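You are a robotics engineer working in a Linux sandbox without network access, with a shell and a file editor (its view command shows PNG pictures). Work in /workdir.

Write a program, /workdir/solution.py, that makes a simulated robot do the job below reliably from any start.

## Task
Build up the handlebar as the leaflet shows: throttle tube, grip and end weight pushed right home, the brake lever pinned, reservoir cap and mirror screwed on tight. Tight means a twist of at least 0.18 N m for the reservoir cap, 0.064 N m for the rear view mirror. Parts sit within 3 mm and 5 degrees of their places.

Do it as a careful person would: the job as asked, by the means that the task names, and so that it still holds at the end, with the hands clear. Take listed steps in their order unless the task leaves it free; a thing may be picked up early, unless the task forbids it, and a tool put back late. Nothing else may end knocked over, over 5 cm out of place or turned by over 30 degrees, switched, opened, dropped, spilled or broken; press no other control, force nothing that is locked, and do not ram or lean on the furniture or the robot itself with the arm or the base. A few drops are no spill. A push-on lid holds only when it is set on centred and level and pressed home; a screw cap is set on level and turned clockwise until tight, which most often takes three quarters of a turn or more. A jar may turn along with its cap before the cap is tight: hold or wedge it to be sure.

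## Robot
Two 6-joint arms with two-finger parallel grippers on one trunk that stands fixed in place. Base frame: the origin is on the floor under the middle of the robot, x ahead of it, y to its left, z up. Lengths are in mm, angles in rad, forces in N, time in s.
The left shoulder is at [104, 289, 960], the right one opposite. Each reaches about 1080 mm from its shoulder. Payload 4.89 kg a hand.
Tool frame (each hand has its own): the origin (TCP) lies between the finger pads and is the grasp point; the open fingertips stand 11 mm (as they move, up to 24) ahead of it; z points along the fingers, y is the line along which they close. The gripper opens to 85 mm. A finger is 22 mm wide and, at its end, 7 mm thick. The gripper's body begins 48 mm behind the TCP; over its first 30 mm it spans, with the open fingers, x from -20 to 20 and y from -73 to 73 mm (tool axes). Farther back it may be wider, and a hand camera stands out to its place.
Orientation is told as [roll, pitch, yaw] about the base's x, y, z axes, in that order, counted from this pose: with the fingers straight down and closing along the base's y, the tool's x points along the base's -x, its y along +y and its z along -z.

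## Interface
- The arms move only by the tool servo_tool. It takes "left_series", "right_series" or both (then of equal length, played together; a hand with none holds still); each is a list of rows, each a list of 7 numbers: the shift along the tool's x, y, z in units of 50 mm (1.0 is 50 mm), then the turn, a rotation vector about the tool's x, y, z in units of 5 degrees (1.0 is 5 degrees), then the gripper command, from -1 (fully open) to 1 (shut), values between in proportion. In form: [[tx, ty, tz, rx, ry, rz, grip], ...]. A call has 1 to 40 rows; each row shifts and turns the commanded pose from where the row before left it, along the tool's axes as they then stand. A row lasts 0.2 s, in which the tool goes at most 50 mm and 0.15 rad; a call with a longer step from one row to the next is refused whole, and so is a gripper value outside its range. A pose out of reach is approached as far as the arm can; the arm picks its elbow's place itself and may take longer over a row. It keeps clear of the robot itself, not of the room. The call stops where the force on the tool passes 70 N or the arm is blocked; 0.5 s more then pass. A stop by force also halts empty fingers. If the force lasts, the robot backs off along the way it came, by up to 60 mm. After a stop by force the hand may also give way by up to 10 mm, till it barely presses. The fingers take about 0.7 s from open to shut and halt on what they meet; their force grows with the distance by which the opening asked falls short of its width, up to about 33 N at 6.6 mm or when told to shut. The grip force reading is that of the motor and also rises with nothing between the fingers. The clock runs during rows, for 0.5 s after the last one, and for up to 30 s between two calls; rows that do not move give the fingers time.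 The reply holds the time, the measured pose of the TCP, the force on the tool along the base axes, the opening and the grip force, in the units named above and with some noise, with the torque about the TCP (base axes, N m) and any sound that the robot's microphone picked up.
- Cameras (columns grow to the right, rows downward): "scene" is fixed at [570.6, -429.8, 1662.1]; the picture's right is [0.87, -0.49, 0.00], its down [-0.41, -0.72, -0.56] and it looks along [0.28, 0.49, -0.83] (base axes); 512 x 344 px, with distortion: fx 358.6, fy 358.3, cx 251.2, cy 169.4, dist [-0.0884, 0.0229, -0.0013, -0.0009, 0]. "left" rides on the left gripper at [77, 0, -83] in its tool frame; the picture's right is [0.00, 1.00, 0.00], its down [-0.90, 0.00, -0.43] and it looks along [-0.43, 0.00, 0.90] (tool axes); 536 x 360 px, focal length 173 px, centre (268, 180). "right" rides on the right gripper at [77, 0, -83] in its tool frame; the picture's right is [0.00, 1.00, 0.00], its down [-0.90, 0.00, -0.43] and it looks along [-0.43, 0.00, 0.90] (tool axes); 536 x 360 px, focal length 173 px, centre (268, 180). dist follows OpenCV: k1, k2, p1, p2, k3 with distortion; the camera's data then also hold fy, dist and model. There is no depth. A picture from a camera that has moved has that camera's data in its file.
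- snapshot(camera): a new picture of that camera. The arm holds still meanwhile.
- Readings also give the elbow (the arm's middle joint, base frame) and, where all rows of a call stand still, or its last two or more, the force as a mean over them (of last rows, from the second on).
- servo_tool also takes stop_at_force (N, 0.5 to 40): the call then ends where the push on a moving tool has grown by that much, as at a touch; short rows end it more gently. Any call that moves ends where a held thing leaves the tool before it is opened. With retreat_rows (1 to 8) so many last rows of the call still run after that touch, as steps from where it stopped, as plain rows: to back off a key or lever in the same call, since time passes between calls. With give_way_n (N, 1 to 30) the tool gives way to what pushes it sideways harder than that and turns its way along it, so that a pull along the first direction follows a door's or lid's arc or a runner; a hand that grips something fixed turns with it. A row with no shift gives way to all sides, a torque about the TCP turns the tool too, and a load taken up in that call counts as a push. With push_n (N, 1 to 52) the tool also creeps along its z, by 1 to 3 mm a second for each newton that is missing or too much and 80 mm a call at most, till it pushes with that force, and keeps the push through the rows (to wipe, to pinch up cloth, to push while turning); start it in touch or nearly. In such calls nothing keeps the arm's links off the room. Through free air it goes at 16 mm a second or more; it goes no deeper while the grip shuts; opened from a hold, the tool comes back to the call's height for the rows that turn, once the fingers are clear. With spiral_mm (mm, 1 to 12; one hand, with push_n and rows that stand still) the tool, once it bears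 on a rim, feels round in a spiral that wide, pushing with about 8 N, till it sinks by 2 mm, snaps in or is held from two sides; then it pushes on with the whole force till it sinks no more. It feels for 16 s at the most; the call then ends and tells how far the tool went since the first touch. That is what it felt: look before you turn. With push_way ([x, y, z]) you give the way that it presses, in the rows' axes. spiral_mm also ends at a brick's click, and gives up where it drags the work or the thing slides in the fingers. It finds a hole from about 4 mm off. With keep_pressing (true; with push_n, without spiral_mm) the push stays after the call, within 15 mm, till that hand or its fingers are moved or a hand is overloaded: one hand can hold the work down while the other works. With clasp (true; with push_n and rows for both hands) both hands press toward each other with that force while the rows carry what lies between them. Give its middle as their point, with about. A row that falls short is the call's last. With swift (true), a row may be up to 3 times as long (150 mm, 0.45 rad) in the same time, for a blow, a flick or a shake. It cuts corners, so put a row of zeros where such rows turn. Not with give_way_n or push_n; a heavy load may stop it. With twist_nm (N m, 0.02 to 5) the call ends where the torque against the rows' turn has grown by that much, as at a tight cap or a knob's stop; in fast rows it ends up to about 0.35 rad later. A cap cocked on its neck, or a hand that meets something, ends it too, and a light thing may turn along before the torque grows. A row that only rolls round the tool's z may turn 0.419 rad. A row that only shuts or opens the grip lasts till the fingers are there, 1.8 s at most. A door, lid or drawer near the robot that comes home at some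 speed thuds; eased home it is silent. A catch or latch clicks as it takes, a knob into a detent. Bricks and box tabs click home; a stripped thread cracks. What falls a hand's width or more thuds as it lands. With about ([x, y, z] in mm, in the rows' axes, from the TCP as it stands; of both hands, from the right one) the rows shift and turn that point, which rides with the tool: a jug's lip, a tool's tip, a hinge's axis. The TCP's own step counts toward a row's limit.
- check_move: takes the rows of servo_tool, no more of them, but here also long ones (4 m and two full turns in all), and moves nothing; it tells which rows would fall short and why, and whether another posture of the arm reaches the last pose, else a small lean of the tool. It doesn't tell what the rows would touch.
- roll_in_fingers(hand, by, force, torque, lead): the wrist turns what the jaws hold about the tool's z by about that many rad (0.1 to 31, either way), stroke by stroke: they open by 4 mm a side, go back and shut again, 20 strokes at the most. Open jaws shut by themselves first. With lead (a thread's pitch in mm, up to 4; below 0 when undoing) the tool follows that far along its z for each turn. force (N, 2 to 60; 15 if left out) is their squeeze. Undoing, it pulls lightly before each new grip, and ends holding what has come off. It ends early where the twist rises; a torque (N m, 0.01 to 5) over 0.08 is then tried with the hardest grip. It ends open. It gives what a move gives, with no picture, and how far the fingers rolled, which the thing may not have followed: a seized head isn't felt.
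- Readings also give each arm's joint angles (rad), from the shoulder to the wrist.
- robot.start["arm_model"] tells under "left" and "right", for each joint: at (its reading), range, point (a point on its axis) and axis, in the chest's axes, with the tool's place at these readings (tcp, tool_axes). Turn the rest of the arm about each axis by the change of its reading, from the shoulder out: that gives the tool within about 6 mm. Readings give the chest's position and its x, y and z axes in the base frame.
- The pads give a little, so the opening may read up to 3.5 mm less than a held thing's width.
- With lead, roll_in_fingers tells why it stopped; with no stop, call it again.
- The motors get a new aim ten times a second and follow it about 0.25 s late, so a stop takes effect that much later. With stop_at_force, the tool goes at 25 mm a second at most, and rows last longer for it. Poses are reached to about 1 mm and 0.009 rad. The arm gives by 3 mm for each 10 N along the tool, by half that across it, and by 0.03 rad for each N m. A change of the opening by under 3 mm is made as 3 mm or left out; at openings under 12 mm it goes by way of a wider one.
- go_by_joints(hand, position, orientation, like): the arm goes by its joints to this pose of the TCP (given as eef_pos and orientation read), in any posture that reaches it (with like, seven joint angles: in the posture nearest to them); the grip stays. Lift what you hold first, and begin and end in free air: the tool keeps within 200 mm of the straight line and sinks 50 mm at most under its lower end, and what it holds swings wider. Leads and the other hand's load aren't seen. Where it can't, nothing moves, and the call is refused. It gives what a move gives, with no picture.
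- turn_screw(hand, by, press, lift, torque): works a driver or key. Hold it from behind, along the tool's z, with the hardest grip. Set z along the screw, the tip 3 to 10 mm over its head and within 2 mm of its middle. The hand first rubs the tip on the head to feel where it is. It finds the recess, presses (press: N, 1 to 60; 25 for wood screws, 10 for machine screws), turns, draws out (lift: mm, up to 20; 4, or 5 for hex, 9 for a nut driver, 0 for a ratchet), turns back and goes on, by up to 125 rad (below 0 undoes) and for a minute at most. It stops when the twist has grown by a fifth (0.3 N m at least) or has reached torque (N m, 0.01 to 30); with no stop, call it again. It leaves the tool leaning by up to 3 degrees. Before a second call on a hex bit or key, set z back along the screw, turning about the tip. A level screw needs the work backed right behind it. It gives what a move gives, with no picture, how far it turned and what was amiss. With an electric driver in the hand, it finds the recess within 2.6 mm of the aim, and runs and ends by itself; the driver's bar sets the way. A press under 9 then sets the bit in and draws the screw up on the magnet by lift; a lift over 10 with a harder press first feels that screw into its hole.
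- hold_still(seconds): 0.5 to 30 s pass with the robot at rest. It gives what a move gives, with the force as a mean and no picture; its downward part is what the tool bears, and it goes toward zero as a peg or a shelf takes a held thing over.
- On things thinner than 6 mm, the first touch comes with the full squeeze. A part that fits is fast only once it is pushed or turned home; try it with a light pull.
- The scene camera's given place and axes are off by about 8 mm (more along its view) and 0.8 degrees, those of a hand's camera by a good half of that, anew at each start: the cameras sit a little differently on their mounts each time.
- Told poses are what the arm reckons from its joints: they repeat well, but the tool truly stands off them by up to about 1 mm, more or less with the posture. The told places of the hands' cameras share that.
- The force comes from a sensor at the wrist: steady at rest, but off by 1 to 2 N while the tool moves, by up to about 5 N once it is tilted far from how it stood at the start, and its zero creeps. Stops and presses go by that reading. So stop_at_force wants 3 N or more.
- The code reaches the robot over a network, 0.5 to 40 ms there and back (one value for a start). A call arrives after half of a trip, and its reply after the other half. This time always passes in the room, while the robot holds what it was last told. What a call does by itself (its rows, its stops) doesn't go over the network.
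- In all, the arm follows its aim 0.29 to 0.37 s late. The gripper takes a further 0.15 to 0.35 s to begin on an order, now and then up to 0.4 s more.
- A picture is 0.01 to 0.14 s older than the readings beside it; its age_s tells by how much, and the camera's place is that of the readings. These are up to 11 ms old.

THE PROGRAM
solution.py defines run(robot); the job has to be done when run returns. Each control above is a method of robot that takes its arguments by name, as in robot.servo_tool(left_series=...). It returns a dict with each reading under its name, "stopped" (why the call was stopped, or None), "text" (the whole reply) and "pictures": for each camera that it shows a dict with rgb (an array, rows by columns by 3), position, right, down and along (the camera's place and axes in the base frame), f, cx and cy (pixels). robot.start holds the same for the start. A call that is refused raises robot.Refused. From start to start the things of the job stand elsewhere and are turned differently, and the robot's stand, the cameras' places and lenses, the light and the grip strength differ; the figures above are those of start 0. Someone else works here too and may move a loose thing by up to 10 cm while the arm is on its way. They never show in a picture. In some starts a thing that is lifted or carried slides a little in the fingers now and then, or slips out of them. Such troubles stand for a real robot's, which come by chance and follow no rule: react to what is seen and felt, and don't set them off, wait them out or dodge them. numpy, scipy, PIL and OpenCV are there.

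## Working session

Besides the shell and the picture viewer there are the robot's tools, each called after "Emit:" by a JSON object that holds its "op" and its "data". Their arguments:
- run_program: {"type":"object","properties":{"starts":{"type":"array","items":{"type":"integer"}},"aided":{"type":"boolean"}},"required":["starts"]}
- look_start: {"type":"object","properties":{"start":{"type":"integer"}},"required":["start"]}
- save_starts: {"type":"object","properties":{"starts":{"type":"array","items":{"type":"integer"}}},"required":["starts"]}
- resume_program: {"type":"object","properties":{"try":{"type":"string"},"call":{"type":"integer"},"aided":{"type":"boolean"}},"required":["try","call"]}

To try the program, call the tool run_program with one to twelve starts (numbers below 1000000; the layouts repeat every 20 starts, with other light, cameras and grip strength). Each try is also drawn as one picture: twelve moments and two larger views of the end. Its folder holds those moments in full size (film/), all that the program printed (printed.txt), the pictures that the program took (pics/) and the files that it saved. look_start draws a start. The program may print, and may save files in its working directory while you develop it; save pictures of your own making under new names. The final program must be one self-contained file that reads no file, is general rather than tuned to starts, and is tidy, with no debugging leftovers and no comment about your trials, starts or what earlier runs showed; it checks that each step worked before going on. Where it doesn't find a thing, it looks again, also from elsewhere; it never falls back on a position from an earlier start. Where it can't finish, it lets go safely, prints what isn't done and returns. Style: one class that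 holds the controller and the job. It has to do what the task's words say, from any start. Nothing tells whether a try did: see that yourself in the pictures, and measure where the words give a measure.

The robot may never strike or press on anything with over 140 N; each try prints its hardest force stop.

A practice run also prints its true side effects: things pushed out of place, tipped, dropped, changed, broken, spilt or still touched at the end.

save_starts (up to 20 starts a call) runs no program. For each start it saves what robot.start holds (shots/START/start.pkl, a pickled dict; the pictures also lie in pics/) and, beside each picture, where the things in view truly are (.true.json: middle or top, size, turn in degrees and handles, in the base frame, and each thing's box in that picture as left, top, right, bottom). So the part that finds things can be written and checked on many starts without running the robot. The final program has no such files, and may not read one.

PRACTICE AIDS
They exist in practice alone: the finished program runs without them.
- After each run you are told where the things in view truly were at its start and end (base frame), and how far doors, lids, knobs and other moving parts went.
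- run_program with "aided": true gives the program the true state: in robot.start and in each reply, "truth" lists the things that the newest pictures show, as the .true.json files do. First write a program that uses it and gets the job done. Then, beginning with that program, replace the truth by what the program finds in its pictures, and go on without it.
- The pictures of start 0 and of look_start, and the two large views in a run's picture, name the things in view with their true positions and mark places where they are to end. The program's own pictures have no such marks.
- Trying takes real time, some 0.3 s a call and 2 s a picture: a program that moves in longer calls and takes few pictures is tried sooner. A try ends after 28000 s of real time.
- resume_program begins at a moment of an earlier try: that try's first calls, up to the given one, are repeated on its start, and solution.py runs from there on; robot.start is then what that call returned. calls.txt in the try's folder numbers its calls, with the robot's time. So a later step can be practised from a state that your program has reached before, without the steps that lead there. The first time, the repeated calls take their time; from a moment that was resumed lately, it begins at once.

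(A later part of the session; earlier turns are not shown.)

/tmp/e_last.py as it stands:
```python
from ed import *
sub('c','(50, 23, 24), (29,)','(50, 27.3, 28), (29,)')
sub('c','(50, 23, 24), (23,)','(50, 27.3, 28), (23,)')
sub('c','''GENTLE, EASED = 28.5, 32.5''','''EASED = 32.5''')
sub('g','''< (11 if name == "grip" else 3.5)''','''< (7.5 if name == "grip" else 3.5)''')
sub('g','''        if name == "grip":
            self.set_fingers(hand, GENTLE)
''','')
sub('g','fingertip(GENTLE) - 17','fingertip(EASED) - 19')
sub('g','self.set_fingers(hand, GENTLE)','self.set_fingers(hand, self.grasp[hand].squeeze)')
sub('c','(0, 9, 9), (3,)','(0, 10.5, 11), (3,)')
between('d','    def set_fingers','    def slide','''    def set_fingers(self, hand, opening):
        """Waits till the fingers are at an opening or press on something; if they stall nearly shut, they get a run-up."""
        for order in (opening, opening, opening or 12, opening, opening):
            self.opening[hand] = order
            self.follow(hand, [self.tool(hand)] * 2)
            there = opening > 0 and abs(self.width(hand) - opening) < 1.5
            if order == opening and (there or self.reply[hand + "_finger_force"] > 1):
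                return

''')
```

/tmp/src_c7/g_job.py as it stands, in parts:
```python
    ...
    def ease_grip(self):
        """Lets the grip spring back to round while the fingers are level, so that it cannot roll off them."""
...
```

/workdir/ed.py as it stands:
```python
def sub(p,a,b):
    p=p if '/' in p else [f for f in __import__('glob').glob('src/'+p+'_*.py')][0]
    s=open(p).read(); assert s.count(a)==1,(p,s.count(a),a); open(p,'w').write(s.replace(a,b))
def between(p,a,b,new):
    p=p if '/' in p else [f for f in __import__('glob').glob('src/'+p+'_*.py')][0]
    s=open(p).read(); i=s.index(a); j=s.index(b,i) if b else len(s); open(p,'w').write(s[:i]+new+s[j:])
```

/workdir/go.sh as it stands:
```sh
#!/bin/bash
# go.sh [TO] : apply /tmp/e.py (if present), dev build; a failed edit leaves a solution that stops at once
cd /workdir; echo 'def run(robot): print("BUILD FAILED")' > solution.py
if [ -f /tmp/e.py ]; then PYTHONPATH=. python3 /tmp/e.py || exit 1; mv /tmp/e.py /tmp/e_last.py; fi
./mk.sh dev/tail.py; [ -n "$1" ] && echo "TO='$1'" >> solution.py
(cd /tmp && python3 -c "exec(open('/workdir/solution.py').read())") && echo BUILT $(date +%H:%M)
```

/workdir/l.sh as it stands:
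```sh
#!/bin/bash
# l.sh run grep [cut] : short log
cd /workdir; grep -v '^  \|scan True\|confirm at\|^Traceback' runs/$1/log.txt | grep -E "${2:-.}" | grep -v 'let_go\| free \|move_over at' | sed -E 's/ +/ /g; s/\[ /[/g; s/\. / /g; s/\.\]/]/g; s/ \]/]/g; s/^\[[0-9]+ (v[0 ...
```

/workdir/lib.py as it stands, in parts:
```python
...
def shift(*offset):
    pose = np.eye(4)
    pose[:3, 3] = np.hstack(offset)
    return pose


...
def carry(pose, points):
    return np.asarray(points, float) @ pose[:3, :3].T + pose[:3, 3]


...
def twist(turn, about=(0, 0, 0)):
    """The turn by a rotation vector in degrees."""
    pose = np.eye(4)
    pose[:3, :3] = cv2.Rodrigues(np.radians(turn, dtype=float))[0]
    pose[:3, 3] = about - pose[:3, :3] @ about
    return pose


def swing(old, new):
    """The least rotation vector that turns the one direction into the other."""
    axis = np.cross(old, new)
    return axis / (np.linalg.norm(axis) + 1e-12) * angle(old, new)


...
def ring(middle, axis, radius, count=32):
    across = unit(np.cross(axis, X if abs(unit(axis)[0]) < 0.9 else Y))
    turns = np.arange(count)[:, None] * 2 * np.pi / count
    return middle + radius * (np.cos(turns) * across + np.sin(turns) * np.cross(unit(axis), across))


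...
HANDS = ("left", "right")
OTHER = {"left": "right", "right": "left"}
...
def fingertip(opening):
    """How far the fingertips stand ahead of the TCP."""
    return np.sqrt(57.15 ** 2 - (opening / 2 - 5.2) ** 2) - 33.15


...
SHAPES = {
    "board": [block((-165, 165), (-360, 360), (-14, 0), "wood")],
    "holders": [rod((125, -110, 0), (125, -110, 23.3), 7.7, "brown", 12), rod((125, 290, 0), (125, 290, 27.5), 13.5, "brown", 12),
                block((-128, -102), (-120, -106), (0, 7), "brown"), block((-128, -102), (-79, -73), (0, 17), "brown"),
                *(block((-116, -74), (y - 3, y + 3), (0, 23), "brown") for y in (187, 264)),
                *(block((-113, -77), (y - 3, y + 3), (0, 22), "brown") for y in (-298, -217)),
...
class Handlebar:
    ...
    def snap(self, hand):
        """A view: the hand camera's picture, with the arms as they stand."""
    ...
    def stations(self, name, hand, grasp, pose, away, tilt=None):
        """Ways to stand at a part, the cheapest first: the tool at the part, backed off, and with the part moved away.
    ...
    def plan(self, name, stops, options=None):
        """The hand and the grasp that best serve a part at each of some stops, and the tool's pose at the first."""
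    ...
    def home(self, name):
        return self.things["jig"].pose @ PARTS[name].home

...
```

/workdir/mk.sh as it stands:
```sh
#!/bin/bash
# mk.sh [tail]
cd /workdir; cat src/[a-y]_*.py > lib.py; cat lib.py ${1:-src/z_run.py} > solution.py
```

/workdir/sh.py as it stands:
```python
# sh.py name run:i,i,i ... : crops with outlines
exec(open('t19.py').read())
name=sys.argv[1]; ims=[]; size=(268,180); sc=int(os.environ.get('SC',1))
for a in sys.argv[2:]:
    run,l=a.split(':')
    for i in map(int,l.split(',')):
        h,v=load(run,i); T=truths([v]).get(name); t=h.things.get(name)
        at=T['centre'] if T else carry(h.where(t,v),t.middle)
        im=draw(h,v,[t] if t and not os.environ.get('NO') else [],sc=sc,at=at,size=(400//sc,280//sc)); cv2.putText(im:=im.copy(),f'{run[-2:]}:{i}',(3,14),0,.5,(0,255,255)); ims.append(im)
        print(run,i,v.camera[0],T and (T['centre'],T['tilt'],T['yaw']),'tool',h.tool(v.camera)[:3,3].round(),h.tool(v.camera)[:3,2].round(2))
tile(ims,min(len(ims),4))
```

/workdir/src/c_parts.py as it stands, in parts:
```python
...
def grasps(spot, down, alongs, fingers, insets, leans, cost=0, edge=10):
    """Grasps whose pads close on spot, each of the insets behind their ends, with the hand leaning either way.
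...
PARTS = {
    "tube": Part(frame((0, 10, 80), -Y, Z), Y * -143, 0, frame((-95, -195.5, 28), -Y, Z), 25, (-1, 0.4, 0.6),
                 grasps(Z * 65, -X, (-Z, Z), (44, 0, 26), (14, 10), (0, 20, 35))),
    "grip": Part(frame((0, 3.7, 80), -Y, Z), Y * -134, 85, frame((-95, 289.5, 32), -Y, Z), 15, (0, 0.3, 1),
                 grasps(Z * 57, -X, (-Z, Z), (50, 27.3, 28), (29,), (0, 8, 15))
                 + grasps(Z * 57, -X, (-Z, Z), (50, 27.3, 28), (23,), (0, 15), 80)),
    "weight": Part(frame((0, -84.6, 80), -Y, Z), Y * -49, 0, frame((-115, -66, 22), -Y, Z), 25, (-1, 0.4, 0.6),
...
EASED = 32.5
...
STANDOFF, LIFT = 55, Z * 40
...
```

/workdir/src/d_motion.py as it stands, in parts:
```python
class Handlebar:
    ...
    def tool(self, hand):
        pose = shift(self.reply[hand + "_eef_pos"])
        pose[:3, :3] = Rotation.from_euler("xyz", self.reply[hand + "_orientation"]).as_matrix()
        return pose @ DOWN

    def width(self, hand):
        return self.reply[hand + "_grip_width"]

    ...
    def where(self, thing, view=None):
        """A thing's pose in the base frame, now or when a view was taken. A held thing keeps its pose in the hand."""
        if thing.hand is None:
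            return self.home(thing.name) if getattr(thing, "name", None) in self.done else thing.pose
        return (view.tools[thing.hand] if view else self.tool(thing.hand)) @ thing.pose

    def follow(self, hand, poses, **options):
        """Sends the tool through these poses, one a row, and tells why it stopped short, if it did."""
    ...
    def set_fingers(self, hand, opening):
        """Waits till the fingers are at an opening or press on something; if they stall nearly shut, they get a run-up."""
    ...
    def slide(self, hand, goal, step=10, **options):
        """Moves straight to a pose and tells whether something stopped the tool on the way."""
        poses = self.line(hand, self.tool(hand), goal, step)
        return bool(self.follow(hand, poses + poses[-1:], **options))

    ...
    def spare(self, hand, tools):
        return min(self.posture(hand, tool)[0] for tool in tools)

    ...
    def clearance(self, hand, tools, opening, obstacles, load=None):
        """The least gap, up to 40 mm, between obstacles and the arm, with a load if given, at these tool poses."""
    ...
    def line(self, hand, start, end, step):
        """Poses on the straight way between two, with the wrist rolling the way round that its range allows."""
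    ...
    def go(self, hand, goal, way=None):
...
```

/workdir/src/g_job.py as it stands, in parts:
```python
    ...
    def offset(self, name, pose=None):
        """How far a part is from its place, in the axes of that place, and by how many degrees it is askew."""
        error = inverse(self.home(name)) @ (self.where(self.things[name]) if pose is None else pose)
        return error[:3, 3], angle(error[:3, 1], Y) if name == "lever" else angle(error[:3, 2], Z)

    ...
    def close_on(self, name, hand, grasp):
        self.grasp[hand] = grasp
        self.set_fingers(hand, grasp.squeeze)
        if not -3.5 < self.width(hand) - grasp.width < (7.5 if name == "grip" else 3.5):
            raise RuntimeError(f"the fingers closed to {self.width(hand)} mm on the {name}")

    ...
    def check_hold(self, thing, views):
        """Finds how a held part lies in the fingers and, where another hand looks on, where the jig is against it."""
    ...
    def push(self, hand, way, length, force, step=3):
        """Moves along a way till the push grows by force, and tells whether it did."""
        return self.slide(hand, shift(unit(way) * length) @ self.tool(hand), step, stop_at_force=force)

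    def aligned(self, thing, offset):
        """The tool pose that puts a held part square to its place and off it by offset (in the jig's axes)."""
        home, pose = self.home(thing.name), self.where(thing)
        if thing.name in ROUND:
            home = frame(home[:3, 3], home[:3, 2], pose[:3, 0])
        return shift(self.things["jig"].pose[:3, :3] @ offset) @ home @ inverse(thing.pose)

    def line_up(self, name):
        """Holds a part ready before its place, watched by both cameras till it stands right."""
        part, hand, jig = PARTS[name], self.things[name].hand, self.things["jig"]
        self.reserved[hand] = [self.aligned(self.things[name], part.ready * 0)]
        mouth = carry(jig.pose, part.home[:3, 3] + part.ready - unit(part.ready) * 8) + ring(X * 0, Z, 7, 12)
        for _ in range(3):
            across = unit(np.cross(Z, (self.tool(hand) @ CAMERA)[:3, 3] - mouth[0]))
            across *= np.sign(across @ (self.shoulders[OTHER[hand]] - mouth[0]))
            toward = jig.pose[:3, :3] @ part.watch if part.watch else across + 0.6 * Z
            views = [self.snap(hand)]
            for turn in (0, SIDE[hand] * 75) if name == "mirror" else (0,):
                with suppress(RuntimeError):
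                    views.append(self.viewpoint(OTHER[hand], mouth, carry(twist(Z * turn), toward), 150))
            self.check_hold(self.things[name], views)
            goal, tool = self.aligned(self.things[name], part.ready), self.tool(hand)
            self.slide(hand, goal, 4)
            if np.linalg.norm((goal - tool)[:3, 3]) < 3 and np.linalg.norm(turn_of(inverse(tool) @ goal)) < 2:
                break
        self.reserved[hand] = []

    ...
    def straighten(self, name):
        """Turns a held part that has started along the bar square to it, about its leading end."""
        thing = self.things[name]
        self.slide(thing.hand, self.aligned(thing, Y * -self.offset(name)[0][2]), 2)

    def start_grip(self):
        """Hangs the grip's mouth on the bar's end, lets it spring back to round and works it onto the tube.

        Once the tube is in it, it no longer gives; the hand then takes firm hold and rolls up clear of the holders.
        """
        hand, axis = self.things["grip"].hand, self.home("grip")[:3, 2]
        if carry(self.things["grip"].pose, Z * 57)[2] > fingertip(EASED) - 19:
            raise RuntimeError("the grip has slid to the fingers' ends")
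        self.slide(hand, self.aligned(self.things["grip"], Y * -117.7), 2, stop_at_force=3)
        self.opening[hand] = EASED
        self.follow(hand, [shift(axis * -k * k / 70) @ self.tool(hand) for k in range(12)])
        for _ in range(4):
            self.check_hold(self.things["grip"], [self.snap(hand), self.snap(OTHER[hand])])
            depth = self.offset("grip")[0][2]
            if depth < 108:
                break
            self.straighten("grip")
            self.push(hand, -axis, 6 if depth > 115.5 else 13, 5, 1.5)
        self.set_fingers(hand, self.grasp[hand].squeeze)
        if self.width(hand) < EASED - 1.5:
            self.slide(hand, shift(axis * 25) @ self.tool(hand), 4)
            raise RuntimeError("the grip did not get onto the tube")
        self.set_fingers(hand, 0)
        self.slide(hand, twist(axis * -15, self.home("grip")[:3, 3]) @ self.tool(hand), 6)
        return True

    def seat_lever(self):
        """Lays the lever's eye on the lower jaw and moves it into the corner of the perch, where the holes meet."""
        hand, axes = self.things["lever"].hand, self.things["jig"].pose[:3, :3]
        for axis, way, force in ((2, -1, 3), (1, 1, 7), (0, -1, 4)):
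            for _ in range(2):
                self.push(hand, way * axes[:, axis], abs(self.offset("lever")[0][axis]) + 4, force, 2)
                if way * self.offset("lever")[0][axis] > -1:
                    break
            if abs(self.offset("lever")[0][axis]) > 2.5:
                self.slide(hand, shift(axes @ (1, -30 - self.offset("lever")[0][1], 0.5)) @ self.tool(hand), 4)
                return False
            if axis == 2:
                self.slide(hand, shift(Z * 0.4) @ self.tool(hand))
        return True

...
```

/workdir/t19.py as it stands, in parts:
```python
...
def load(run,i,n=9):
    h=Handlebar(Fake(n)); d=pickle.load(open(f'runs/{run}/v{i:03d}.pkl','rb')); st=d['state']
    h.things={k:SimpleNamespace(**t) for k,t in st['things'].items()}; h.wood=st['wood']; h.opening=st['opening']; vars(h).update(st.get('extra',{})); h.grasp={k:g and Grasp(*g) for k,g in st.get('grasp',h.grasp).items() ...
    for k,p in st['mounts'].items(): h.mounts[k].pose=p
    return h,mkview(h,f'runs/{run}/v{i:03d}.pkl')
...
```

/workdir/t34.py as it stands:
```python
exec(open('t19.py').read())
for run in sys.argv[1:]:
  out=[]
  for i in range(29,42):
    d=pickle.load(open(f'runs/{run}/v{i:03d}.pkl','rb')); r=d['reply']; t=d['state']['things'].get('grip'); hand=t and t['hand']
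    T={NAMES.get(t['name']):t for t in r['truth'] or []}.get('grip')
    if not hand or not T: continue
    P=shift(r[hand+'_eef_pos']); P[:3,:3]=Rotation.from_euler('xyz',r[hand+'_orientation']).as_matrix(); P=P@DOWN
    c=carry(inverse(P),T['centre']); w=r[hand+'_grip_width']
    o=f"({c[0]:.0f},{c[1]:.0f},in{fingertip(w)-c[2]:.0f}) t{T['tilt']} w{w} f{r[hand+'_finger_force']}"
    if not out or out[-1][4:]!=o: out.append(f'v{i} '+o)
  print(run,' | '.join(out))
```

Emit:
{"op": "run_program", "data": {"starts": [22,8,24,10,4], "aided": true}}

```text
start 22: the program ran to its end; ended at 582 s after 289 calls; force stops 0; side effects: none; picture: runs/059_start22/film.png
truly, at the start (base frame, mm): throttle tube middle [709.0, -387.0, 782.0], turned -38.0 degrees; rubber grip middle [709.0, 101.0, 786.0], turned -120.0 degrees; bar end weight middle [689.0, -226.0, 776.0], turned -92.0 degrees; brake lever middle [911.0, -365.0, 770.0], turned -90.0 degrees; pivot pin middle [972.0, -292.0, 756.0], turned -57.0 degrees; rubber diaphragm middle [792.0, 83.0, 760.0], turned 144.0 degrees; diaphragm plate middle [802.0, 273.0, 745.0], turned -21.0 degrees; reservoir cap middle [870.0, 125.0, 763.0], turned -131.0 degrees; rear view mirror middle [929.0, 165.0, 835.0], turned -90.0 degrees; handlebar middle [819.0, -104.0, 812.0], turned -90.0 degrees
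truly, at the end (base frame, mm): throttle tube middle [804.0, -182.0, 833.0], turned 17.0 degrees; rubber grip middle [828.0, -289.0, 773.0], turned -152.0 degrees; bar end weight middle [689.0, -226.0, 776.0], turned -95.0 degrees; brake lever middle [911.0, -365.0, 770.0], turned -90.0 degrees; pivot pin middle [972.0, -292.0, 756.0], turned -57.0 degrees; rubber diaphragm middle [792.0, 83.0, 760.0], turned 144.0 degrees; diaphragm plate middle [802.0, 273.0, 745.0], turned -21.0 degrees; reservoir cap middle [870.0, 125.0, 763.0], turned -131.0 degrees; rear view mirror middle [929.0, 165.0, 835.0], turned -90.0 degrees
Trying anew: the grip is not in the right hand.
Trying anew: the fingers closed to 34.6 mm on the grip.
Trying anew: the fingers closed to 33.8 mm on the grip.
Trying anew: the fingers closed to 33.8 mm on the grip.
Trying anew: the fingers closed to 34.6 mm on the grip.
Trying anew: the fingers closed to 34.6 mm on the grip.
Trying anew: the fingers closed to 34.6 mm on the grip.
Trying anew: the fingers closed to 34.6 mm on the grip.
Trying anew: the fingers closed to 33.8 mm on the grip.
Trying anew: the fingers closed to 34.6 mm on the grip.
Stopped: the grip is not in its place. Not done: grip, weight, lever, pin, diaphragm, plate, cap, mirror.

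start 8: the program ran to its end; ended at 250 s after 127 calls; force stops 0; side effects: none; picture: runs/059_start8/film.png
truly, at the start (base frame, mm): throttle tube middle [709.0, -288.0, 782.0], turned -40.0 degrees; rubber grip middle [709.0, 200.0, 786.0], turned -119.0 degrees; bar end weight middle [689.0, -126.0, 776.0], turned -93.0 degrees; brake lever middle [911.0, -265.0, 770.0], turned -90.0 degrees; pivot pin middle [976.0, -170.0, 756.0], turned 6.0 degrees; rubber diaphragm middle [823.0, 374.0, 746.0], turned 80.0 degrees; diaphragm plate middle [645.0, 134.0, 759.0], turned -64.0 degrees; reservoir cap middle [850.0, 238.0, 763.0], turned -58.0 degrees; rear view mirror middle [929.0, 265.0, 835.0], turned -90.0 degrees; handlebar middle [819.0, -4.0, 812.0], turned -90.0 degrees; handlebar board middle [804.0, -30.0, 761.0], turned -90.0 degrees
truly, at the end (base frame, mm): throttle tube middle [804.0, -83.0, 833.0], turned -180.0 degrees; rubber grip middle [804.0, -86.0, 833.0], turned 0.0 degrees; bar end weight middle [689.0, -126.0, 776.0], turned -96.0 degrees; brake lever middle [911.0, -265.0, 770.0], turned -90.0 degrees; pivot pin middle [976.0, -170.0, 756.0], turned 6.0 degrees; rubber diaphragm middle [823.0, 374.0, 746.0], turned 80.0 degrees; diaphragm plate middle [645.0, 134.0, 759.0], turned -64.0 degrees; reservoir cap middle [850.0, 238.0, 763.0], turned -58.0 degrees; rear view mirror middle [929.0, 265.0, 835.0], turned -90.0 degrees
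Stopped: dev stop. Not done: weight, lever, pin, diaphragm, plate, cap, mirror.

start 24: the program ran to its end; ended at 419 s after 199 calls; force stops 0; side effects: none; picture: runs/059_start24/film.png
truly, at the start (base frame, mm): throttle tube middle [709.0, -288.0, 782.0], turned -34.0 degrees; rubber grip middle [709.0, 200.0, 786.0], turned -122.0 degrees; bar end weight middle [689.0, -126.0, 776.0], turned -92.0 degrees; brake lever middle [911.0, -265.0, 770.0], turned -90.0 degrees; pivot pin middle [957.0, -104.0, 760.0], turned 149.0 degrees; rubber diaphragm middle [632.0, 263.0, 755.0], turned -83.0 degrees; diaphragm plate middle [765.0, 299.0, 759.0], turned 94.0 degrees; reservoir cap middle [867.0, 219.0, 763.0], turned 4.0 degrees; rear view mirror middle [929.0, 265.0, 835.0], turned -90.0 degrees; handlebar middle [819.0, -4.0, 812.0], turned -90.0 degrees
truly, at the end (base frame, mm): throttle tube middle [804.0, -82.0, 833.0], turned 2.0 degrees; rubber grip middle [804.0, -86.0, 833.0], turned 0.0 degrees; bar end weight middle [689.0, -126.0, 776.0], turned -98.0 degrees; brake lever middle [911.0, -265.0, 770.0], turned -90.0 degrees; pivot pin middle [955.0, -103.0, 761.0], turned 149.0 degrees; rubber diaphragm middle [632.0, 263.0, 755.0], turned -82.0 degrees; diaphragm plate middle [765.0, 299.0, 759.0], turned 94.0 degrees; reservoir cap middle [867.0, 219.0, 763.0], turned 4.0 degrees; rear view mirror middle [929.0, 265.0, 835.0], turned -90.0 degrees
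Trying anew: the grip is not in the right hand.
Stopped: dev stop. Not done: weight, lever, pin, diaphragm, plate, cap, mirror.

start 10: the program ran to its end; ended at 259 s after 126 calls; force stops 0; side effects: none; picture: runs/059_start10/film.png
truly, at the start (base frame, mm): throttle tube middle [709.0, -288.0, 782.0], turned -35.0 degrees; rubber grip middle [709.0, 200.0, 786.0], turned -120.0 degrees; bar end weight middle [689.0, -126.0, 776.0], turned -92.0 degrees; brake lever middle [911.0, -265.0, 770.0], turned -90.0 degrees; pivot pin middle [1009.0, -123.0, 746.0], turned 82.0 degrees; rubber diaphragm middle [886.0, 373.0, 746.0], turned 59.0 degrees; diaphragm plate middle [879.0, 256.0, 759.0], turned -79.0 degrees; reservoir cap middle [843.0, 186.0, 763.0], turned -77.0 degrees; rear view mirror middle [929.0, 265.0, 835.0], turned -90.0 degrees; handlebar middle [819.0, -4.0, 812.0], turned -90.0 degrees
truly, at the end (base frame, mm): throttle tube middle [804.0, -83.0, 833.0], turned 178.0 degrees; rubber grip middle [804.0, -86.0, 833.0], turned 168.0 degrees; bar end weight middle [689.0, -126.0, 776.0], turned -95.0 degrees; brake lever middle [911.0, -265.0, 770.0], turned -90.0 degrees; pivot pin middle [1009.0, -123.0, 746.0], turned 82.0 degrees; rubber diaphragm middle [886.0, 373.0, 746.0], turned 59.0 degrees; diaphragm plate middle [879.0, 256.0, 759.0], turned -79.0 degrees; reservoir cap middle [843.0, 186.0, 763.0], turned -77.0 degrees; rear view mirror middle [929.0, 265.0, 835.0], turned -90.0 degrees
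Stopped: dev stop. Not done: weight, lever, pin, diaphragm, plate, cap, mirror.

start 4: the program ran to its end; ended at 252 s after 126 calls; force stops 0; side effects: none; picture: runs/059_start4/film.png
truly, at the start (base frame, mm): throttle tube middle [709.0, -288.0, 782.0], turned -34.0 degrees; rubber grip middle [709.0, 200.0, 786.0], turned -122.0 degrees; bar end weight middle [689.0, -126.0, 776.0], turned -92.0 degrees; brake lever middle [911.0, -265.0, 770.0], turned -90.0 degrees; pivot pin middle [957.0, -104.0, 760.0], turned 149.0 degrees; rubber diaphragm middle [632.0, 263.0, 755.0], turned -83.0 degrees; diaphragm plate middle [765.0, 299.0, 759.0], turned 94.0 degrees; reservoir cap middle [867.0, 219.0, 763.0], turned 4.0 degrees; rear view mirror middle [929.0, 265.0, 835.0], turned -90.0 degrees; handlebar board middle [804.0, -30.0, 761.0], turned -90.0 degrees; handlebar middle [819.0, -4.0, 812.0], turned -90.0 degrees
truly, at the end (base frame, mm): throttle tube middle [804.0, -83.0, 833.0], turned 85.0 degrees; rubber grip middle [804.0, -86.0, 833.0], turned 180.0 degrees; bar end weight middle [689.0, -126.0, 776.0], turned -96.0 degrees; brake lever middle [911.0, -265.0, 770.0], turned -90.0 degrees; pivot pin middle [955.0, -103.0, 761.0], turned 149.0 degrees; rubber diaphragm middle [632.0, 263.0, 755.0], turned -82.0 degrees; diaphragm plate middle [765.0, 299.0, 759.0], turned 94.0 degrees; reservoir cap middle [867.0, 219.0, 763.0], turned 4.0 degrees; rear view mirror middle [929.0, 265.0, 835.0], turned -90.0 degrees
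Stopped: dev stop. Not done: weight, lever, pin, diaphragm, plate, cap, mirror.
```

```bash
cd /workdir; timeout 100 python3 t34.py 059_start{22,8,24,10,4}; ./l.sh 059_start22 'grip' 150 | sed -n 1,14p; grep -c . runs/059_start22/log.txt;  NO=1 SC=2 timeout 100 python3 sh.py grip 059_start22:30,31,32,33,34,35,44,46
```

```text
059_start22 v31 (-2,-2,in25) t90 w27.7 f0.1 | v32 (-3,-2,in25) t90 w27.7 f1.2 | v33 (-2,-2,in25) t90 w27.7 f1.1 | v34 (-5,0,in9) t90 w32.3 f0.9 | v36 (-7,0,in7) t90 w32.3 f0.5 | v38 (-13,-0,in0) t91 w32.3 f1.1 | v40 (-3,-49,in-42) t92 w32.3 f0.0
059_start8 v31 (-2,-2,in27) t90 w27.2 f1.0 | v32 (-2,1,in27) t90 w27.5 f1.5 | v33 (-2,0,in27) t90 w27.5 f1.6 | v34 (-2,0,in26) t90 w27.5 f1.7 | v35 (-2,0,in27) t90 w27.5 f1.5 | v37 (-2,0,in27) t90 w27.5 f0.7 | v38 (-7,1,in14) t93 w32.5 f0.1 | v40 (-8,1,in14) t91 w33.2 f2.3
059_start24 v31 (-3,2,in27) t90 w27.7 f1.2 | v32 (-3,2,in27) t90 w27.7 f1.9 | v33 (-3,2,in27) t90 w27.7 f0.8 | v34 (-3,1,in27) t90 w27.7 f0.9 | v35 (-3,1,in27) t90 w27.7 f1.5 | v36 (-8,1,in14) t90 w32.8 f0.4 | v38 (-13,1,in11) t89 w32.8 f0.3 | v40 (-18,2,in3) t89 w32.8 f0.7
059_start10 v31 (-3,0,in26) t90 w27.5 f1.3 | v32 (-3,-0,in27) t90 w27.5 f1.5 | v34 (-3,-0,in26) t90 w27.5 f1.1 | v35 (-3,-0,in26) t90 w27.5 f1.4 | v36 (-5,-0,in12) t93 w32.8 f0.3 | v38 (-6,-0,in10) t92 w32.8 f0.9 | v40 (-6,-1,in10) t91 w32.8 f1.1
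059_start4 v31 (-4,1,in27) t90 w28.1 f1.4 | v32 (-3,0,in26) t90 w28.1 f1.5 | v33 (-4,1,in27) t90 w28.1 f1.0 | v34 (-6,-0,in10) t94 w33.1 f0.4 | v36 (-6,0,in9) t91 w33.1 f0.4 | v38 (-7,0,in8) t91 w33.1 f0.7 | v40 (-6,-0,in7) t91 w34.8 f5.5
v27 grip locate at [-95.4 230.3 31.6] tilt 90 s.72/131,.75/132,.72/113 ERR [-0.4 0.2 0.7] tilt 90
v30 grip take at [-95 229.8 33.8] tilt 90 s.71/134,.75/135,.72/115,.68/163,.70/171,.66/150 r w27.4 F[1.6 -0.1 1.3]
v31 grip hold at [-95.2 229.8 69.6] tilt 90 s.75/107 r w27.7 F[-0.2 -0.2 -1.2] ERR [1.8 -0.3 0.7] tilt 90
v33 grip hold off [-1.3 -1.4 133.1] 0.6 s.53/110,.52/43 r w27.7 F[0.1 -0.8 3.7] ERR [1.2 -0.6 1.5] tilt 90
v33 grip line_up off [0.1 0.2 133.7] 0.2 s.53/110,.52/43 r w27.7 F[-0.4 -0.3 3.1]
v35 grip hold off [-4.8 -15.9 120.8] 0.3 s.52/103,.39/33 r w32.3 F[-1 -0.2 3] ERR [-1.6 0.5 0.3] tilt 90
v35 grip straighten off [0.6 -0.6 121] 0.3 s.52/103,.39/33 r w32.3 F[0.3 -0.1 3.9]
v35 grip push False off [0.3 -0.5 115.1] 0.3 s.52/103,.39/33 r w32.3 F[0 -0.4 4]
v37 grip hold off [-0.2 -1.3 122.3] 0.4 s.54/104,.60/50 r w32.3 F[0 -0.4 4] ERR [-1.6 -0.7 0.6] tilt 90
v37 grip straighten off [0.2 0.7 121.8] 0.2 s.54/104,.60/50 r w32.3 F[0 -1.4 3]
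v37 grip push False off [0.1 0.5 116.1] 0.2 s.54/104,.60/50 r w32.3 F[0.4 -0.7 2.9]
v39 grip hold off [1.1 -2.2 118.5] 2.7 s.39/109,.63/53 r w32.3 F[0.4 -0.7 2.9] ERR [-3.1 3.9 1.8] tilt 91
v39 grip straighten off [0.6 -0.7 118.2] 0.4 s.39/109,.63/53 r w32.3 F[-0.3 0.1 3.1]
v39 grip push False off [0.2 -0.3 112] 0.4 s.39/109,.63/53 r w32.3 F[0.3 -0.1 3.3]
129
059_start22 30 r ([709.0, 101.0, 786.0], 90, -125.0) tool [709. 103. 783.] [-0.    0.01 -1.  ]
059_start22 31 r ([707.0, 101.0, 824.0], 90, 1.0) tool [709. 104. 822.] [-0.    0.01 -1.  ]
059_start22 32 r ([804.0, -318.0, 834.0], 90, 0.0) tool [ 806. -315.  835.] [ 0.94  0.01 -0.34]
059_start22 33 l ([804.0, -318.0, 834.0], 90, 0.0) tool [ 802. -207.  963.] [ 0.38 -0.3  -0.88]
059_start22 34 r ([818.0, -308.0, 832.0], 90, -1.0) tool [ 805. -303.  836.] [ 0.94  0.01 -0.34]
059_start22 35 l ([818.0, -308.0, 832.0], 90, -1.0) tool [ 802. -207.  963.] [ 0.38 -0.3  -0.88]
059_start22 44 l ([827.0, -289.0, 773.0], 92, -152.0) tool [772. 174. 863.] [-0.14 -0.7  -0.7 ]
059_start22 46 l ([827.0, -289.0, 773.0], 92, -152.0) tool [668.  87. 844.] [-0.33  0.   -0.94]
```

View /workdir/v/a.png

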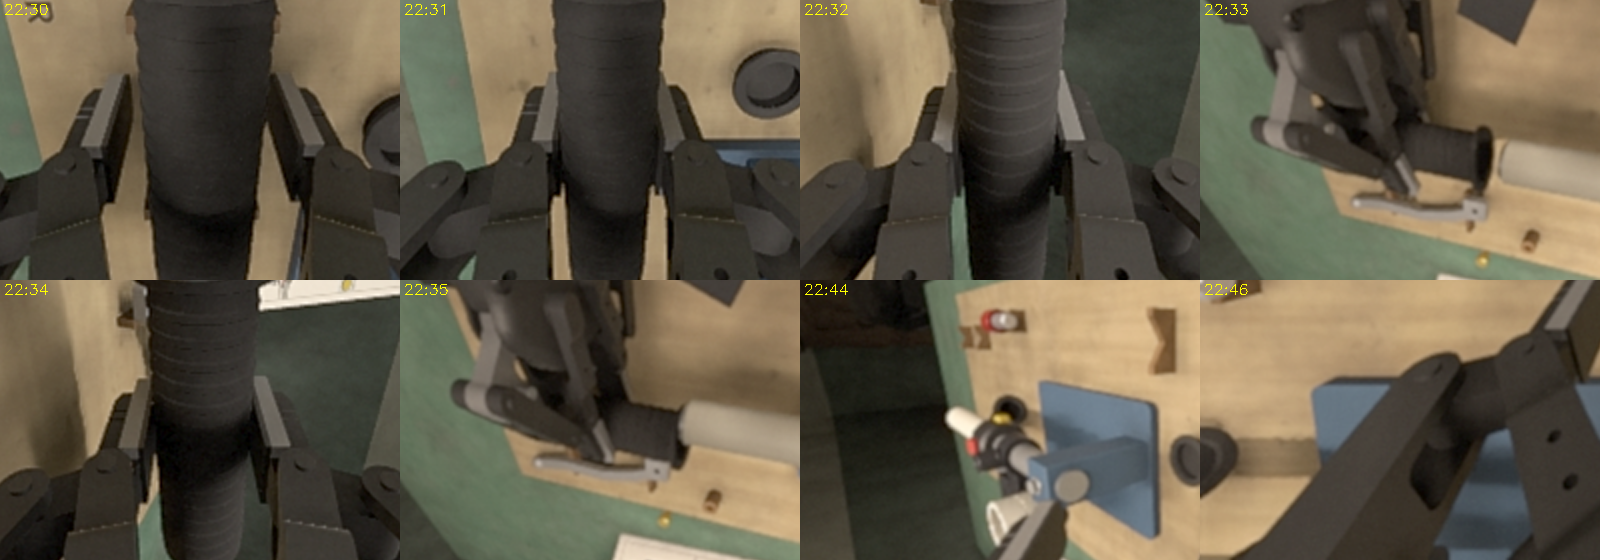

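```bash
cd /workdir; cat > t36.py <<'E'
exec(open('t19.py').read())
for run,n in (('059_start22',2),('052_start1',1),('059_start8',8),('052_start20',0),('052_start37',17)):
  h,v=load(run,28,n); t=h.things['grip']; jig=h.things['jig'].pose
  for tilt,short in ((80,95),(90,95)):
    stop=(h.home('grip')@shift(Z*short),jig[:3,:3]@PARTS['grip'].ready-h.home('grip')[:3,2]*short,tilt)
    p=h.plan('grip',[(t.pose,LIFT),stop])
    print(run,tilt,short,p and (p.hand,p.grasp.cost))
    for hand in HANDS:
      for g in PARTS['grip'].grasps[:10:]:
        if g.cost not in (0,15): continue
        for cost,tools in h.stations('grip',hand,g,*stop):
            gaps={k:round(min(h.clearance(hand,[tools[0],*h.line(hand,tools[0],tools[2],12)],33,[(h.where(o),SHAPES[k])]),99),1) for k,o in h.things.items() if k not in('grip','tube')}
            print('   ',hand,g.cost,round(cost),tools[0][:3,2].round(1),tools[0][:3,0].round(1),round(h.spare(hand,tools)),{k:float(x) for k,x in gaps.items() if x<12})
E
timeout 500 python3 t36.py 2>&1 | cut -c1-150 | head -70
```

```text
059_start22 80 95 None
    right 0.0 8 [ 1.   0.  -0.2] [-0.  1. -0.] 97 {'bench': -24.9}
    right 15.0 7 [ 1.   0.  -0.2] [ 0. -1.  0.] 97 {'bench': -24.9}
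059_start22 90 95 None
    right 0.0 7 [ 1.  0. -0.] [-0.  1. -0.] 45 {'board': 9.9, 'bench': -40.1, 'weight': 9.6}
    right 15.0 8 [ 1.  0. -0.] [ 0. -1.  0.] 45 {'board': 9.9, 'bench': -40.1, 'weight': 9.6}
052_start1 80 95 None
    right 0.0 8 [ 1.   0.  -0.2] [-0.  1. -0.] 97 {'board': 7.6, 'bench': -29.4}
    right 15.0 7 [ 1.   0.  -0.2] [ 0. -1.  0.] 97 {'board': 7.6, 'bench': -29.4}
052_start1 90 95 None
    right 0.0 7 [ 1.  0. -0.] [-0.  1. -0.] 45 {'board': -6.3, 'bench': -56.3, 'weight': 10.0}
    right 15.0 8 [ 1.  0. -0.] [ 0. -1.  0.] 45 {'board': -6.3, 'bench': -56.3, 'weight': 10.0}
059_start8 80 95 None
    left 0.0 40 [ 1.  -0.  -0.2] [ 0.  1. -0.] 8 {'board': -39.6, 'bench': -30.6, 'holders': -39.8, 'weight': -33.2}
    left 15.0 42 [ 1.  -0.  -0.2] [-0. -1.  0.] 8 {'board': -39.6, 'bench': -30.6, 'holders': -39.8, 'weight': -33.2}
    right 0.0 8 [ 1.  -0.  -0.2] [ 0.  1. -0.] 97 {'board': -6.1, 'bench': -29.8}
    right 15.0 7 [ 1.  -0.  -0.2] [-0. -1.  0.] 97 {'board': -6.1, 'bench': -29.8}
059_start8 90 95 None
    right 0.0 7 [ 1. -0. -0.] [ 0.  1. -0.] 45 {'board': -20.2, 'bench': -65.6, 'weight': 8.4}
    right 15.0 8 [ 1. -0. -0.] [-0. -1.  0.] 45 {'board': -20.2, 'bench': -65.6, 'weight': 8.4}
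052_start20 80 95 None
    left 0.0 7 [ 1.  -0.  -0.2] [ 0.  1. -0.] 81 {'board': -36.9, 'bench': -29.5, 'holders': -27.6, 'weight': -18.8}
    left 15.0 8 [ 1.  -0.  -0.2] [-0. -1.  0.] 81 {'board': -36.9, 'bench': -29.5, 'holders': -27.6, 'weight': -18.8}
    right 0.0 8 [ 1.  -0.  -0.2] [ 0.  1. -0.] 97 {'board': -29.9, 'bench': -30.0}
    right 15.0 7 [ 1.  -0.  -0.2] [-0. -1.  0.] 97 {'board': -29.9, 'bench': -30.0}
052_start20 90 95 None
    left 0.0 7 [ 1. -0. -0.] [ 0.  1. -0.] 45 {'board': -55.6, 'bench': -69.5, 'holders': -41.6, 'weight': -21.7}
    left 15.0 8 [ 1. -0. -0.] [-0. -1.  0.] 45 {'board': -55.6, 'bench': -69.5, 'holders': -41.6, 'weight': -21.7}
    right 0.0 7 [ 1. -0. -0.] [ 0.  1. -0.] 45 {'board': -44.0, 'bench': -67.9, 'holders': 8.0, 'weight': 9.1}
    right 15.0 8 [ 1. -0. -0.] [-0. -1.  0.] 45 {'board': -44.0, 'bench': -67.9, 'holders': 8.0, 'weight': 9.1}
052_start37 80 95 None
    left 0.0 7 [ 1.   0.  -0.2] [-0.  1. -0.] 97 {'board': -37.4, 'bench': -30.5, 'holders': -13.0, 'weight': -3.0}
    left 15.0 8 [ 1.   0.  -0.2] [ 0. -1.  0.] 97 {'board': -37.4, 'bench': -30.5, 'holders': -13.0, 'weight': -3.0}
    right 0.0 8 [ 1.   0.  -0.2] [-0.  1. -0.] 97 {'board': -37.7, 'bench': -30.4, 'holders': 0.2}
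    right 15.0 7 [ 1.   0.  -0.2] [ 0. -1.  0.] 97 {'board': -37.7, 'bench': -30.4, 'holders': 0.2}
052_start37 90 95 None
    left 0.0 7 [ 1.  0. -0.] [-0.  1. -0.] 45 {'board': -54.9, 'bench': -70.2, 'holders': -27.2, 'weight': -12.1}
    left 15.0 8 [ 1.  0. -0.] [ 0. -1.  0.] 45 {'board': -54.9, 'bench': -70.2, 'holders': -27.2, 'weight': -12.1}
    right 0.0 7 [ 1.  0. -0.] [-0.  1. -0.] 45 {'board': -55.0, 'bench': -70.1, 'holders': -13.9, 'weight': 10.6}
    right 15.0 8 [ 1.  0. -0.] [ 0. -1.  0.] 45 {'board': -55.0, 'bench': -70.1, 'holders': -13.9, 'weight': 10.6}
```

```bash
cd /workdir; ./l.sh 059_start22 'grip' 170 | sed -n 15,24p; NO=1 SC=1 timeout 100 python3 sh.py grip 059_start22:52,54,55,56
```

```text
v41 grip hold FAILED the grip is not in the right hand off [9.4 25.1 135.4] 39.4 s.12/81,.23/59 r w32.3 F[0.3 -0.1 3.3] ERR [-14.8 -15.4 58.6] tilt 92
v41 grip start_grip FAILED the grip is not in the right hand off [9.4 25.1 135.4] 39.4 s.12/81,.23/59 r w32.3 F[0.3 -0.1 3.3] ERR [-14.8 -15.4 58.6] tilt 92
v41 grip push True at [-96.7 229.5 40.2] tilt 90 s.12/81,.23/59 r w27.4 F[-0.5 -1.1 1.6]
v52 grip locate at [23.4 -159.8 18.5] tilt 92 s.68/130,.71/138,.64/127 ERR [0.4 0.1 0.6] tilt 92
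v55 grip take FAILED the fingers closed to 34.6 mm on the grip at [23.3 -160.3 19.1] tilt 92 s.64/132,.70/137,.63/129,.72/116,.57/112,.43/78
v55 grip move_over FAILED the fingers closed to 34.6 mm on the grip at [23.3 -160.3 19.1] tilt 92 s.64/132,.70/137,.63/129,.72/116,.57/112,.43/78
v58 grip locate at [24.1 -160 18.4] tilt 92 s.64/135,.71/134,.60/127 ERR [0.1 -0.1 0.5] tilt 92
v61 grip take FAILED the fingers closed to 33.8 mm on the grip at [23.9 -160.2 19.1] tilt 92 s.64/135,.69/136,.59/127,.74/114,.55/109,.46/76
v61 grip move_over FAILED the fingers closed to 33.8 mm on the grip at [23.9 -160.2 19.1] tilt 92 s.64/135,.69/136,.59/127,.74/114,.55/109,.46/76
v64 grip locate at [23.8 -160 18.6] tilt 92 s.64/134,.71/135,.61/127 ERR [-0.2 -0.1 0.6] tilt 92
059_start22 52 r ([827.0, -289.0, 773.0], 92, -152.0) tool [ 891. -350.  838.] [-0.14  0.7  -0.7 ]
059_start22 54 r ([827.0, -289.0, 773.0], 92, -152.0) tool [ 826. -288.  798.] [-0.02  0.03 -1.  ]
059_start22 55 r ([827.0, -289.0, 773.0], 92, -152.0) tool [ 827. -287.  786.] [-0.02  0.03 -1.  ]
059_start22 56 r ([828.0, -289.0, 773.0], 92, -152.0) tool [ 822. -283.  889.] [ 0.45  0.   -0.89]
```

View /workdir/v/a.png

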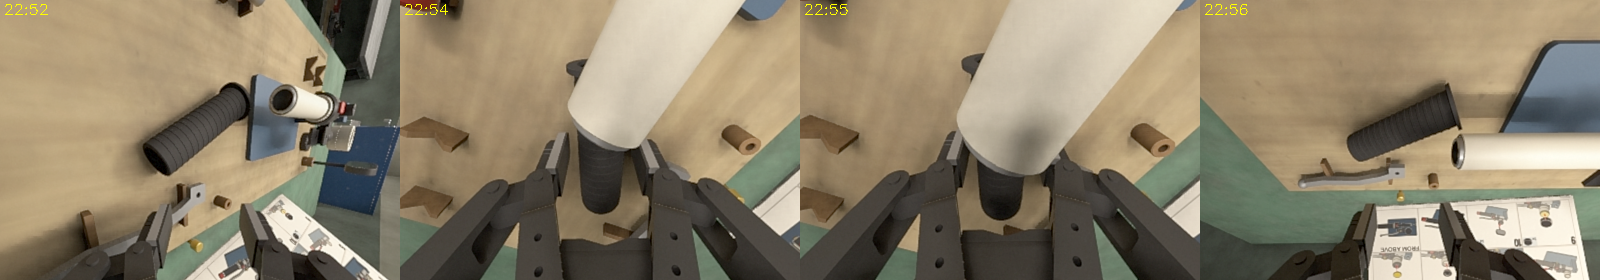

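```bash
cd /workdir; cat > /tmp/e.py <<'E'
from ed import *
sub('c','grasps(Z * 57, -X, (-Z, Z), (50, 27.3, 28), (29,)','grasps(Z * 61, -X, (-Z, Z), (50, 27, 27), (29,)')
sub('c','grasps(Z * 57, -X, (-Z, Z), (50, 27.3, 28), (23,)','grasps(Z * 61, -X, (-Z, Z), (50, 27, 27), (23,)')
sub('g','''< (7.5 if name == "grip" else 3.5)''','''< (11.5 if name == "grip" else 3.5)''')
between('g','    def start_grip','    def seat_lever','''    def ease_grip(self):
        """Lets the grip spring back to round; meanwhile the hand is level, so that it does not roll out of the fingers."""
        grip = self.things["grip"]
        ready = self.tool(grip.hand)
        level = twist(swing(ready[:3, 1] * np.sign(ready[2, 1]), Z), ready[:3, 3]) @ ready
        self.go(grip.hand, shift(Z * 90) @ level)
        self.set_fingers(grip.hand, EASED)
        self.slide(grip.hand, ready, 6)

    def start_grip(self):
        """Works the round grip onto the tube, circling a little, and tells whether it went on.

        Once the tube is in it, it no longer gives; the hand then takes firm hold and rolls up clear of the holders.
        """
        hand, axis = self.things["grip"].hand, self.home("grip")[:3, 2]
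        if carry(self.things["grip"].pose, Z * 60)[2] > fingertip(EASED) - 9:
            raise RuntimeError("the grip has slid to the fingers' ends")
        start, circle = self.aligned(self.things["grip"], Y * -123), ring(X * 0, axis, 1.2, 8)
        self.slide(hand, start, 2)
        self.follow(hand, [shift(circle[row % 8] - axis * row / 2) @ start for row in range(26)])
        for _ in range(4):
            self.check_hold(self.things["grip"], [self.snap(hand), self.snap(OTHER[hand])])
            if not 108 < self.offset("grip")[0][2] < 117:
                break
            self.straighten("grip")
            self.push(hand, -axis, 11, 5, 1.5)
        if self.offset("grip")[0][2] > 108:
            return False
        self.set_fingers(hand, 0)
        if self.width(hand) < EASED - 1.5:
            raise RuntimeError("the grip is not on the tube")
        self.slide(hand, twist(axis * -15, self.home("grip")[:3, 3]) @ self.tool(hand), 6)
        return True

''')
sub('g','''        for _ in range(3):
            self.line_up(name)
''','''        if name == "grip":
            self.ease_grip()
        for _ in range(3):
            self.line_up(name)
''')
E
./go.sh weight
```

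```text
BUILT 03:09
```

Emit:
{"op": "run_program", "data": {"starts": [22,24,8], "aided": true}}

```text
start 22: the program ran to its end; ended at 462 s after 199 calls; force stops 0; side effects: none; picture: runs/060_start22/film.png
truly, at the start (base frame, mm): throttle tube middle [709.0, -387.0, 782.0], turned -38.0 degrees; rubber grip middle [709.0, 101.0, 786.0], turned -120.0 degrees; bar end weight middle [689.0, -226.0, 776.0], turned -92.0 degrees; brake lever middle [911.0, -365.0, 770.0], turned -90.0 degrees; pivot pin middle [972.0, -292.0, 756.0], turned -57.0 degrees; rubber diaphragm middle [792.0, 83.0, 760.0], turned 144.0 degrees; diaphragm plate middle [802.0, 273.0, 745.0], turned -21.0 degrees; reservoir cap middle [870.0, 125.0, 763.0], turned -131.0 degrees; rear view mirror middle [929.0, 165.0, 835.0], turned -90.0 degrees; handlebar middle [819.0, -104.0, 812.0], turned -90.0 degrees
truly, at the end (base frame, mm): throttle tube middle [804.0, -182.0, 833.0], turned 178.0 degrees; rubber grip middle [804.0, -186.0, 833.0], turned 0.0 degrees; bar end weight middle [689.0, -226.0, 776.0], turned -97.0 degrees; brake lever middle [912.0, -365.0, 770.0], turned -91.0 degrees; pivot pin middle [972.0, -292.0, 756.0], turned -57.0 degrees; rubber diaphragm middle [792.0, 83.0, 760.0], turned 144.0 degrees; diaphragm plate middle [802.0, 273.0, 745.0], turned -21.0 degrees; reservoir cap middle [870.0, 125.0, 763.0], turned -131.0 degrees; rear view mirror middle [929.0, 165.0, 835.0], turned -90.0 degrees
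Trying anew: the grip is not in the right hand.
Stopped: dev stop. Not done: weight, lever, pin, diaphragm, plate, cap, mirror.

start 24: the program ran to its end; ended at 529 s after 247 calls; force stops 0; side effects: none; picture: runs/060_start24/film.png
truly, at the start (base frame, mm): throttle tube middle [709.0, -288.0, 782.0], turned -34.0 degrees; rubber grip middle [709.0, 200.0, 786.0], turned -122.0 degrees; bar end weight middle [689.0, -126.0, 776.0], turned -92.0 degrees; brake lever middle [911.0, -265.0, 770.0], turned -90.0 degrees; pivot pin middle [957.0, -104.0, 760.0], turned 149.0 degrees; rubber diaphragm middle [632.0, 263.0, 755.0], turned -83.0 degrees; diaphragm plate middle [765.0, 299.0, 759.0], turned 94.0 degrees; reservoir cap middle [867.0, 219.0, 763.0], turned 4.0 degrees; rear view mirror middle [929.0, 265.0, 835.0], turned -90.0 degrees; handlebar middle [819.0, -4.0, 812.0], turned -90.0 degrees
truly, at the end (base frame, mm): throttle tube middle [805.0, -82.0, 833.0], turned -180.0 degrees; rubber grip middle [806.0, -85.0, 833.0], turned 0.0 degrees; bar end weight middle [690.0, -126.0, 776.0], turned -4.0 degrees; brake lever middle [912.0, -265.0, 770.0], turned -90.0 degrees; pivot pin middle [956.0, -102.0, 761.0], turned 149.0 degrees; rubber diaphragm middle [632.0, 263.0, 755.0], turned -82.0 degrees; diaphragm plate middle [766.0, 299.0, 759.0], turned 94.0 degrees; reservoir cap middle [868.0, 219.0, 763.0], turned 4.0 degrees; rear view mirror middle [930.0, 265.0, 835.0], turned -90.0 degrees
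Trying anew: the grip has slid to the fingers' ends.
Stopped: dev stop. Not done: weight, lever, pin, diaphragm, plate, cap, mirror.

start 8: the program ran to its end; ended at 294 s after 135 calls; force stops 0; side effects: none; picture: runs/060_start8/film.png
truly, at the start (base frame, mm): throttle tube middle [709.0, -288.0, 782.0], turned -40.0 degrees; rubber grip middle [709.0, 200.0, 786.0], turned -119.0 degrees; bar end weight middle [689.0, -126.0, 776.0], turned -93.0 degrees; brake lever middle [911.0, -265.0, 770.0], turned -90.0 degrees; pivot pin middle [976.0, -170.0, 756.0], turned 6.0 degrees; rubber diaphragm middle [823.0, 374.0, 746.0], turned 80.0 degrees; diaphragm plate middle [645.0, 134.0, 759.0], turned -64.0 degrees; reservoir cap middle [850.0, 238.0, 763.0], turned -58.0 degrees; rear view mirror middle [929.0, 265.0, 835.0], turned -90.0 degrees; handlebar middle [819.0, -4.0, 812.0], turned -90.0 degrees; handlebar board middle [804.0, -30.0, 761.0], turned -90.0 degrees
truly, at the end (base frame, mm): throttle tube middle [804.0, -83.0, 833.0], turned 180.0 degrees; rubber grip middle [804.0, -86.0, 833.0], turned 0.0 degrees; bar end weight middle [689.0, -126.0, 776.0], turned -97.0 degrees; brake lever middle [911.0, -265.0, 770.0], turned -90.0 degrees; pivot pin middle [976.0, -170.0, 756.0], turned 6.0 degrees; rubber diaphragm middle [823.0, 374.0, 746.0], turned 80.0 degrees; diaphragm plate middle [645.0, 134.0, 759.0], turned -64.0 degrees; reservoir cap middle [850.0, 238.0, 763.0], turned -58.0 degrees; rear view mirror middle [929.0, 265.0, 835.0], turned -90.0 degrees
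Stopped: dev stop. Not done: weight, lever, pin, diaphragm, plate, cap, mirror.
```

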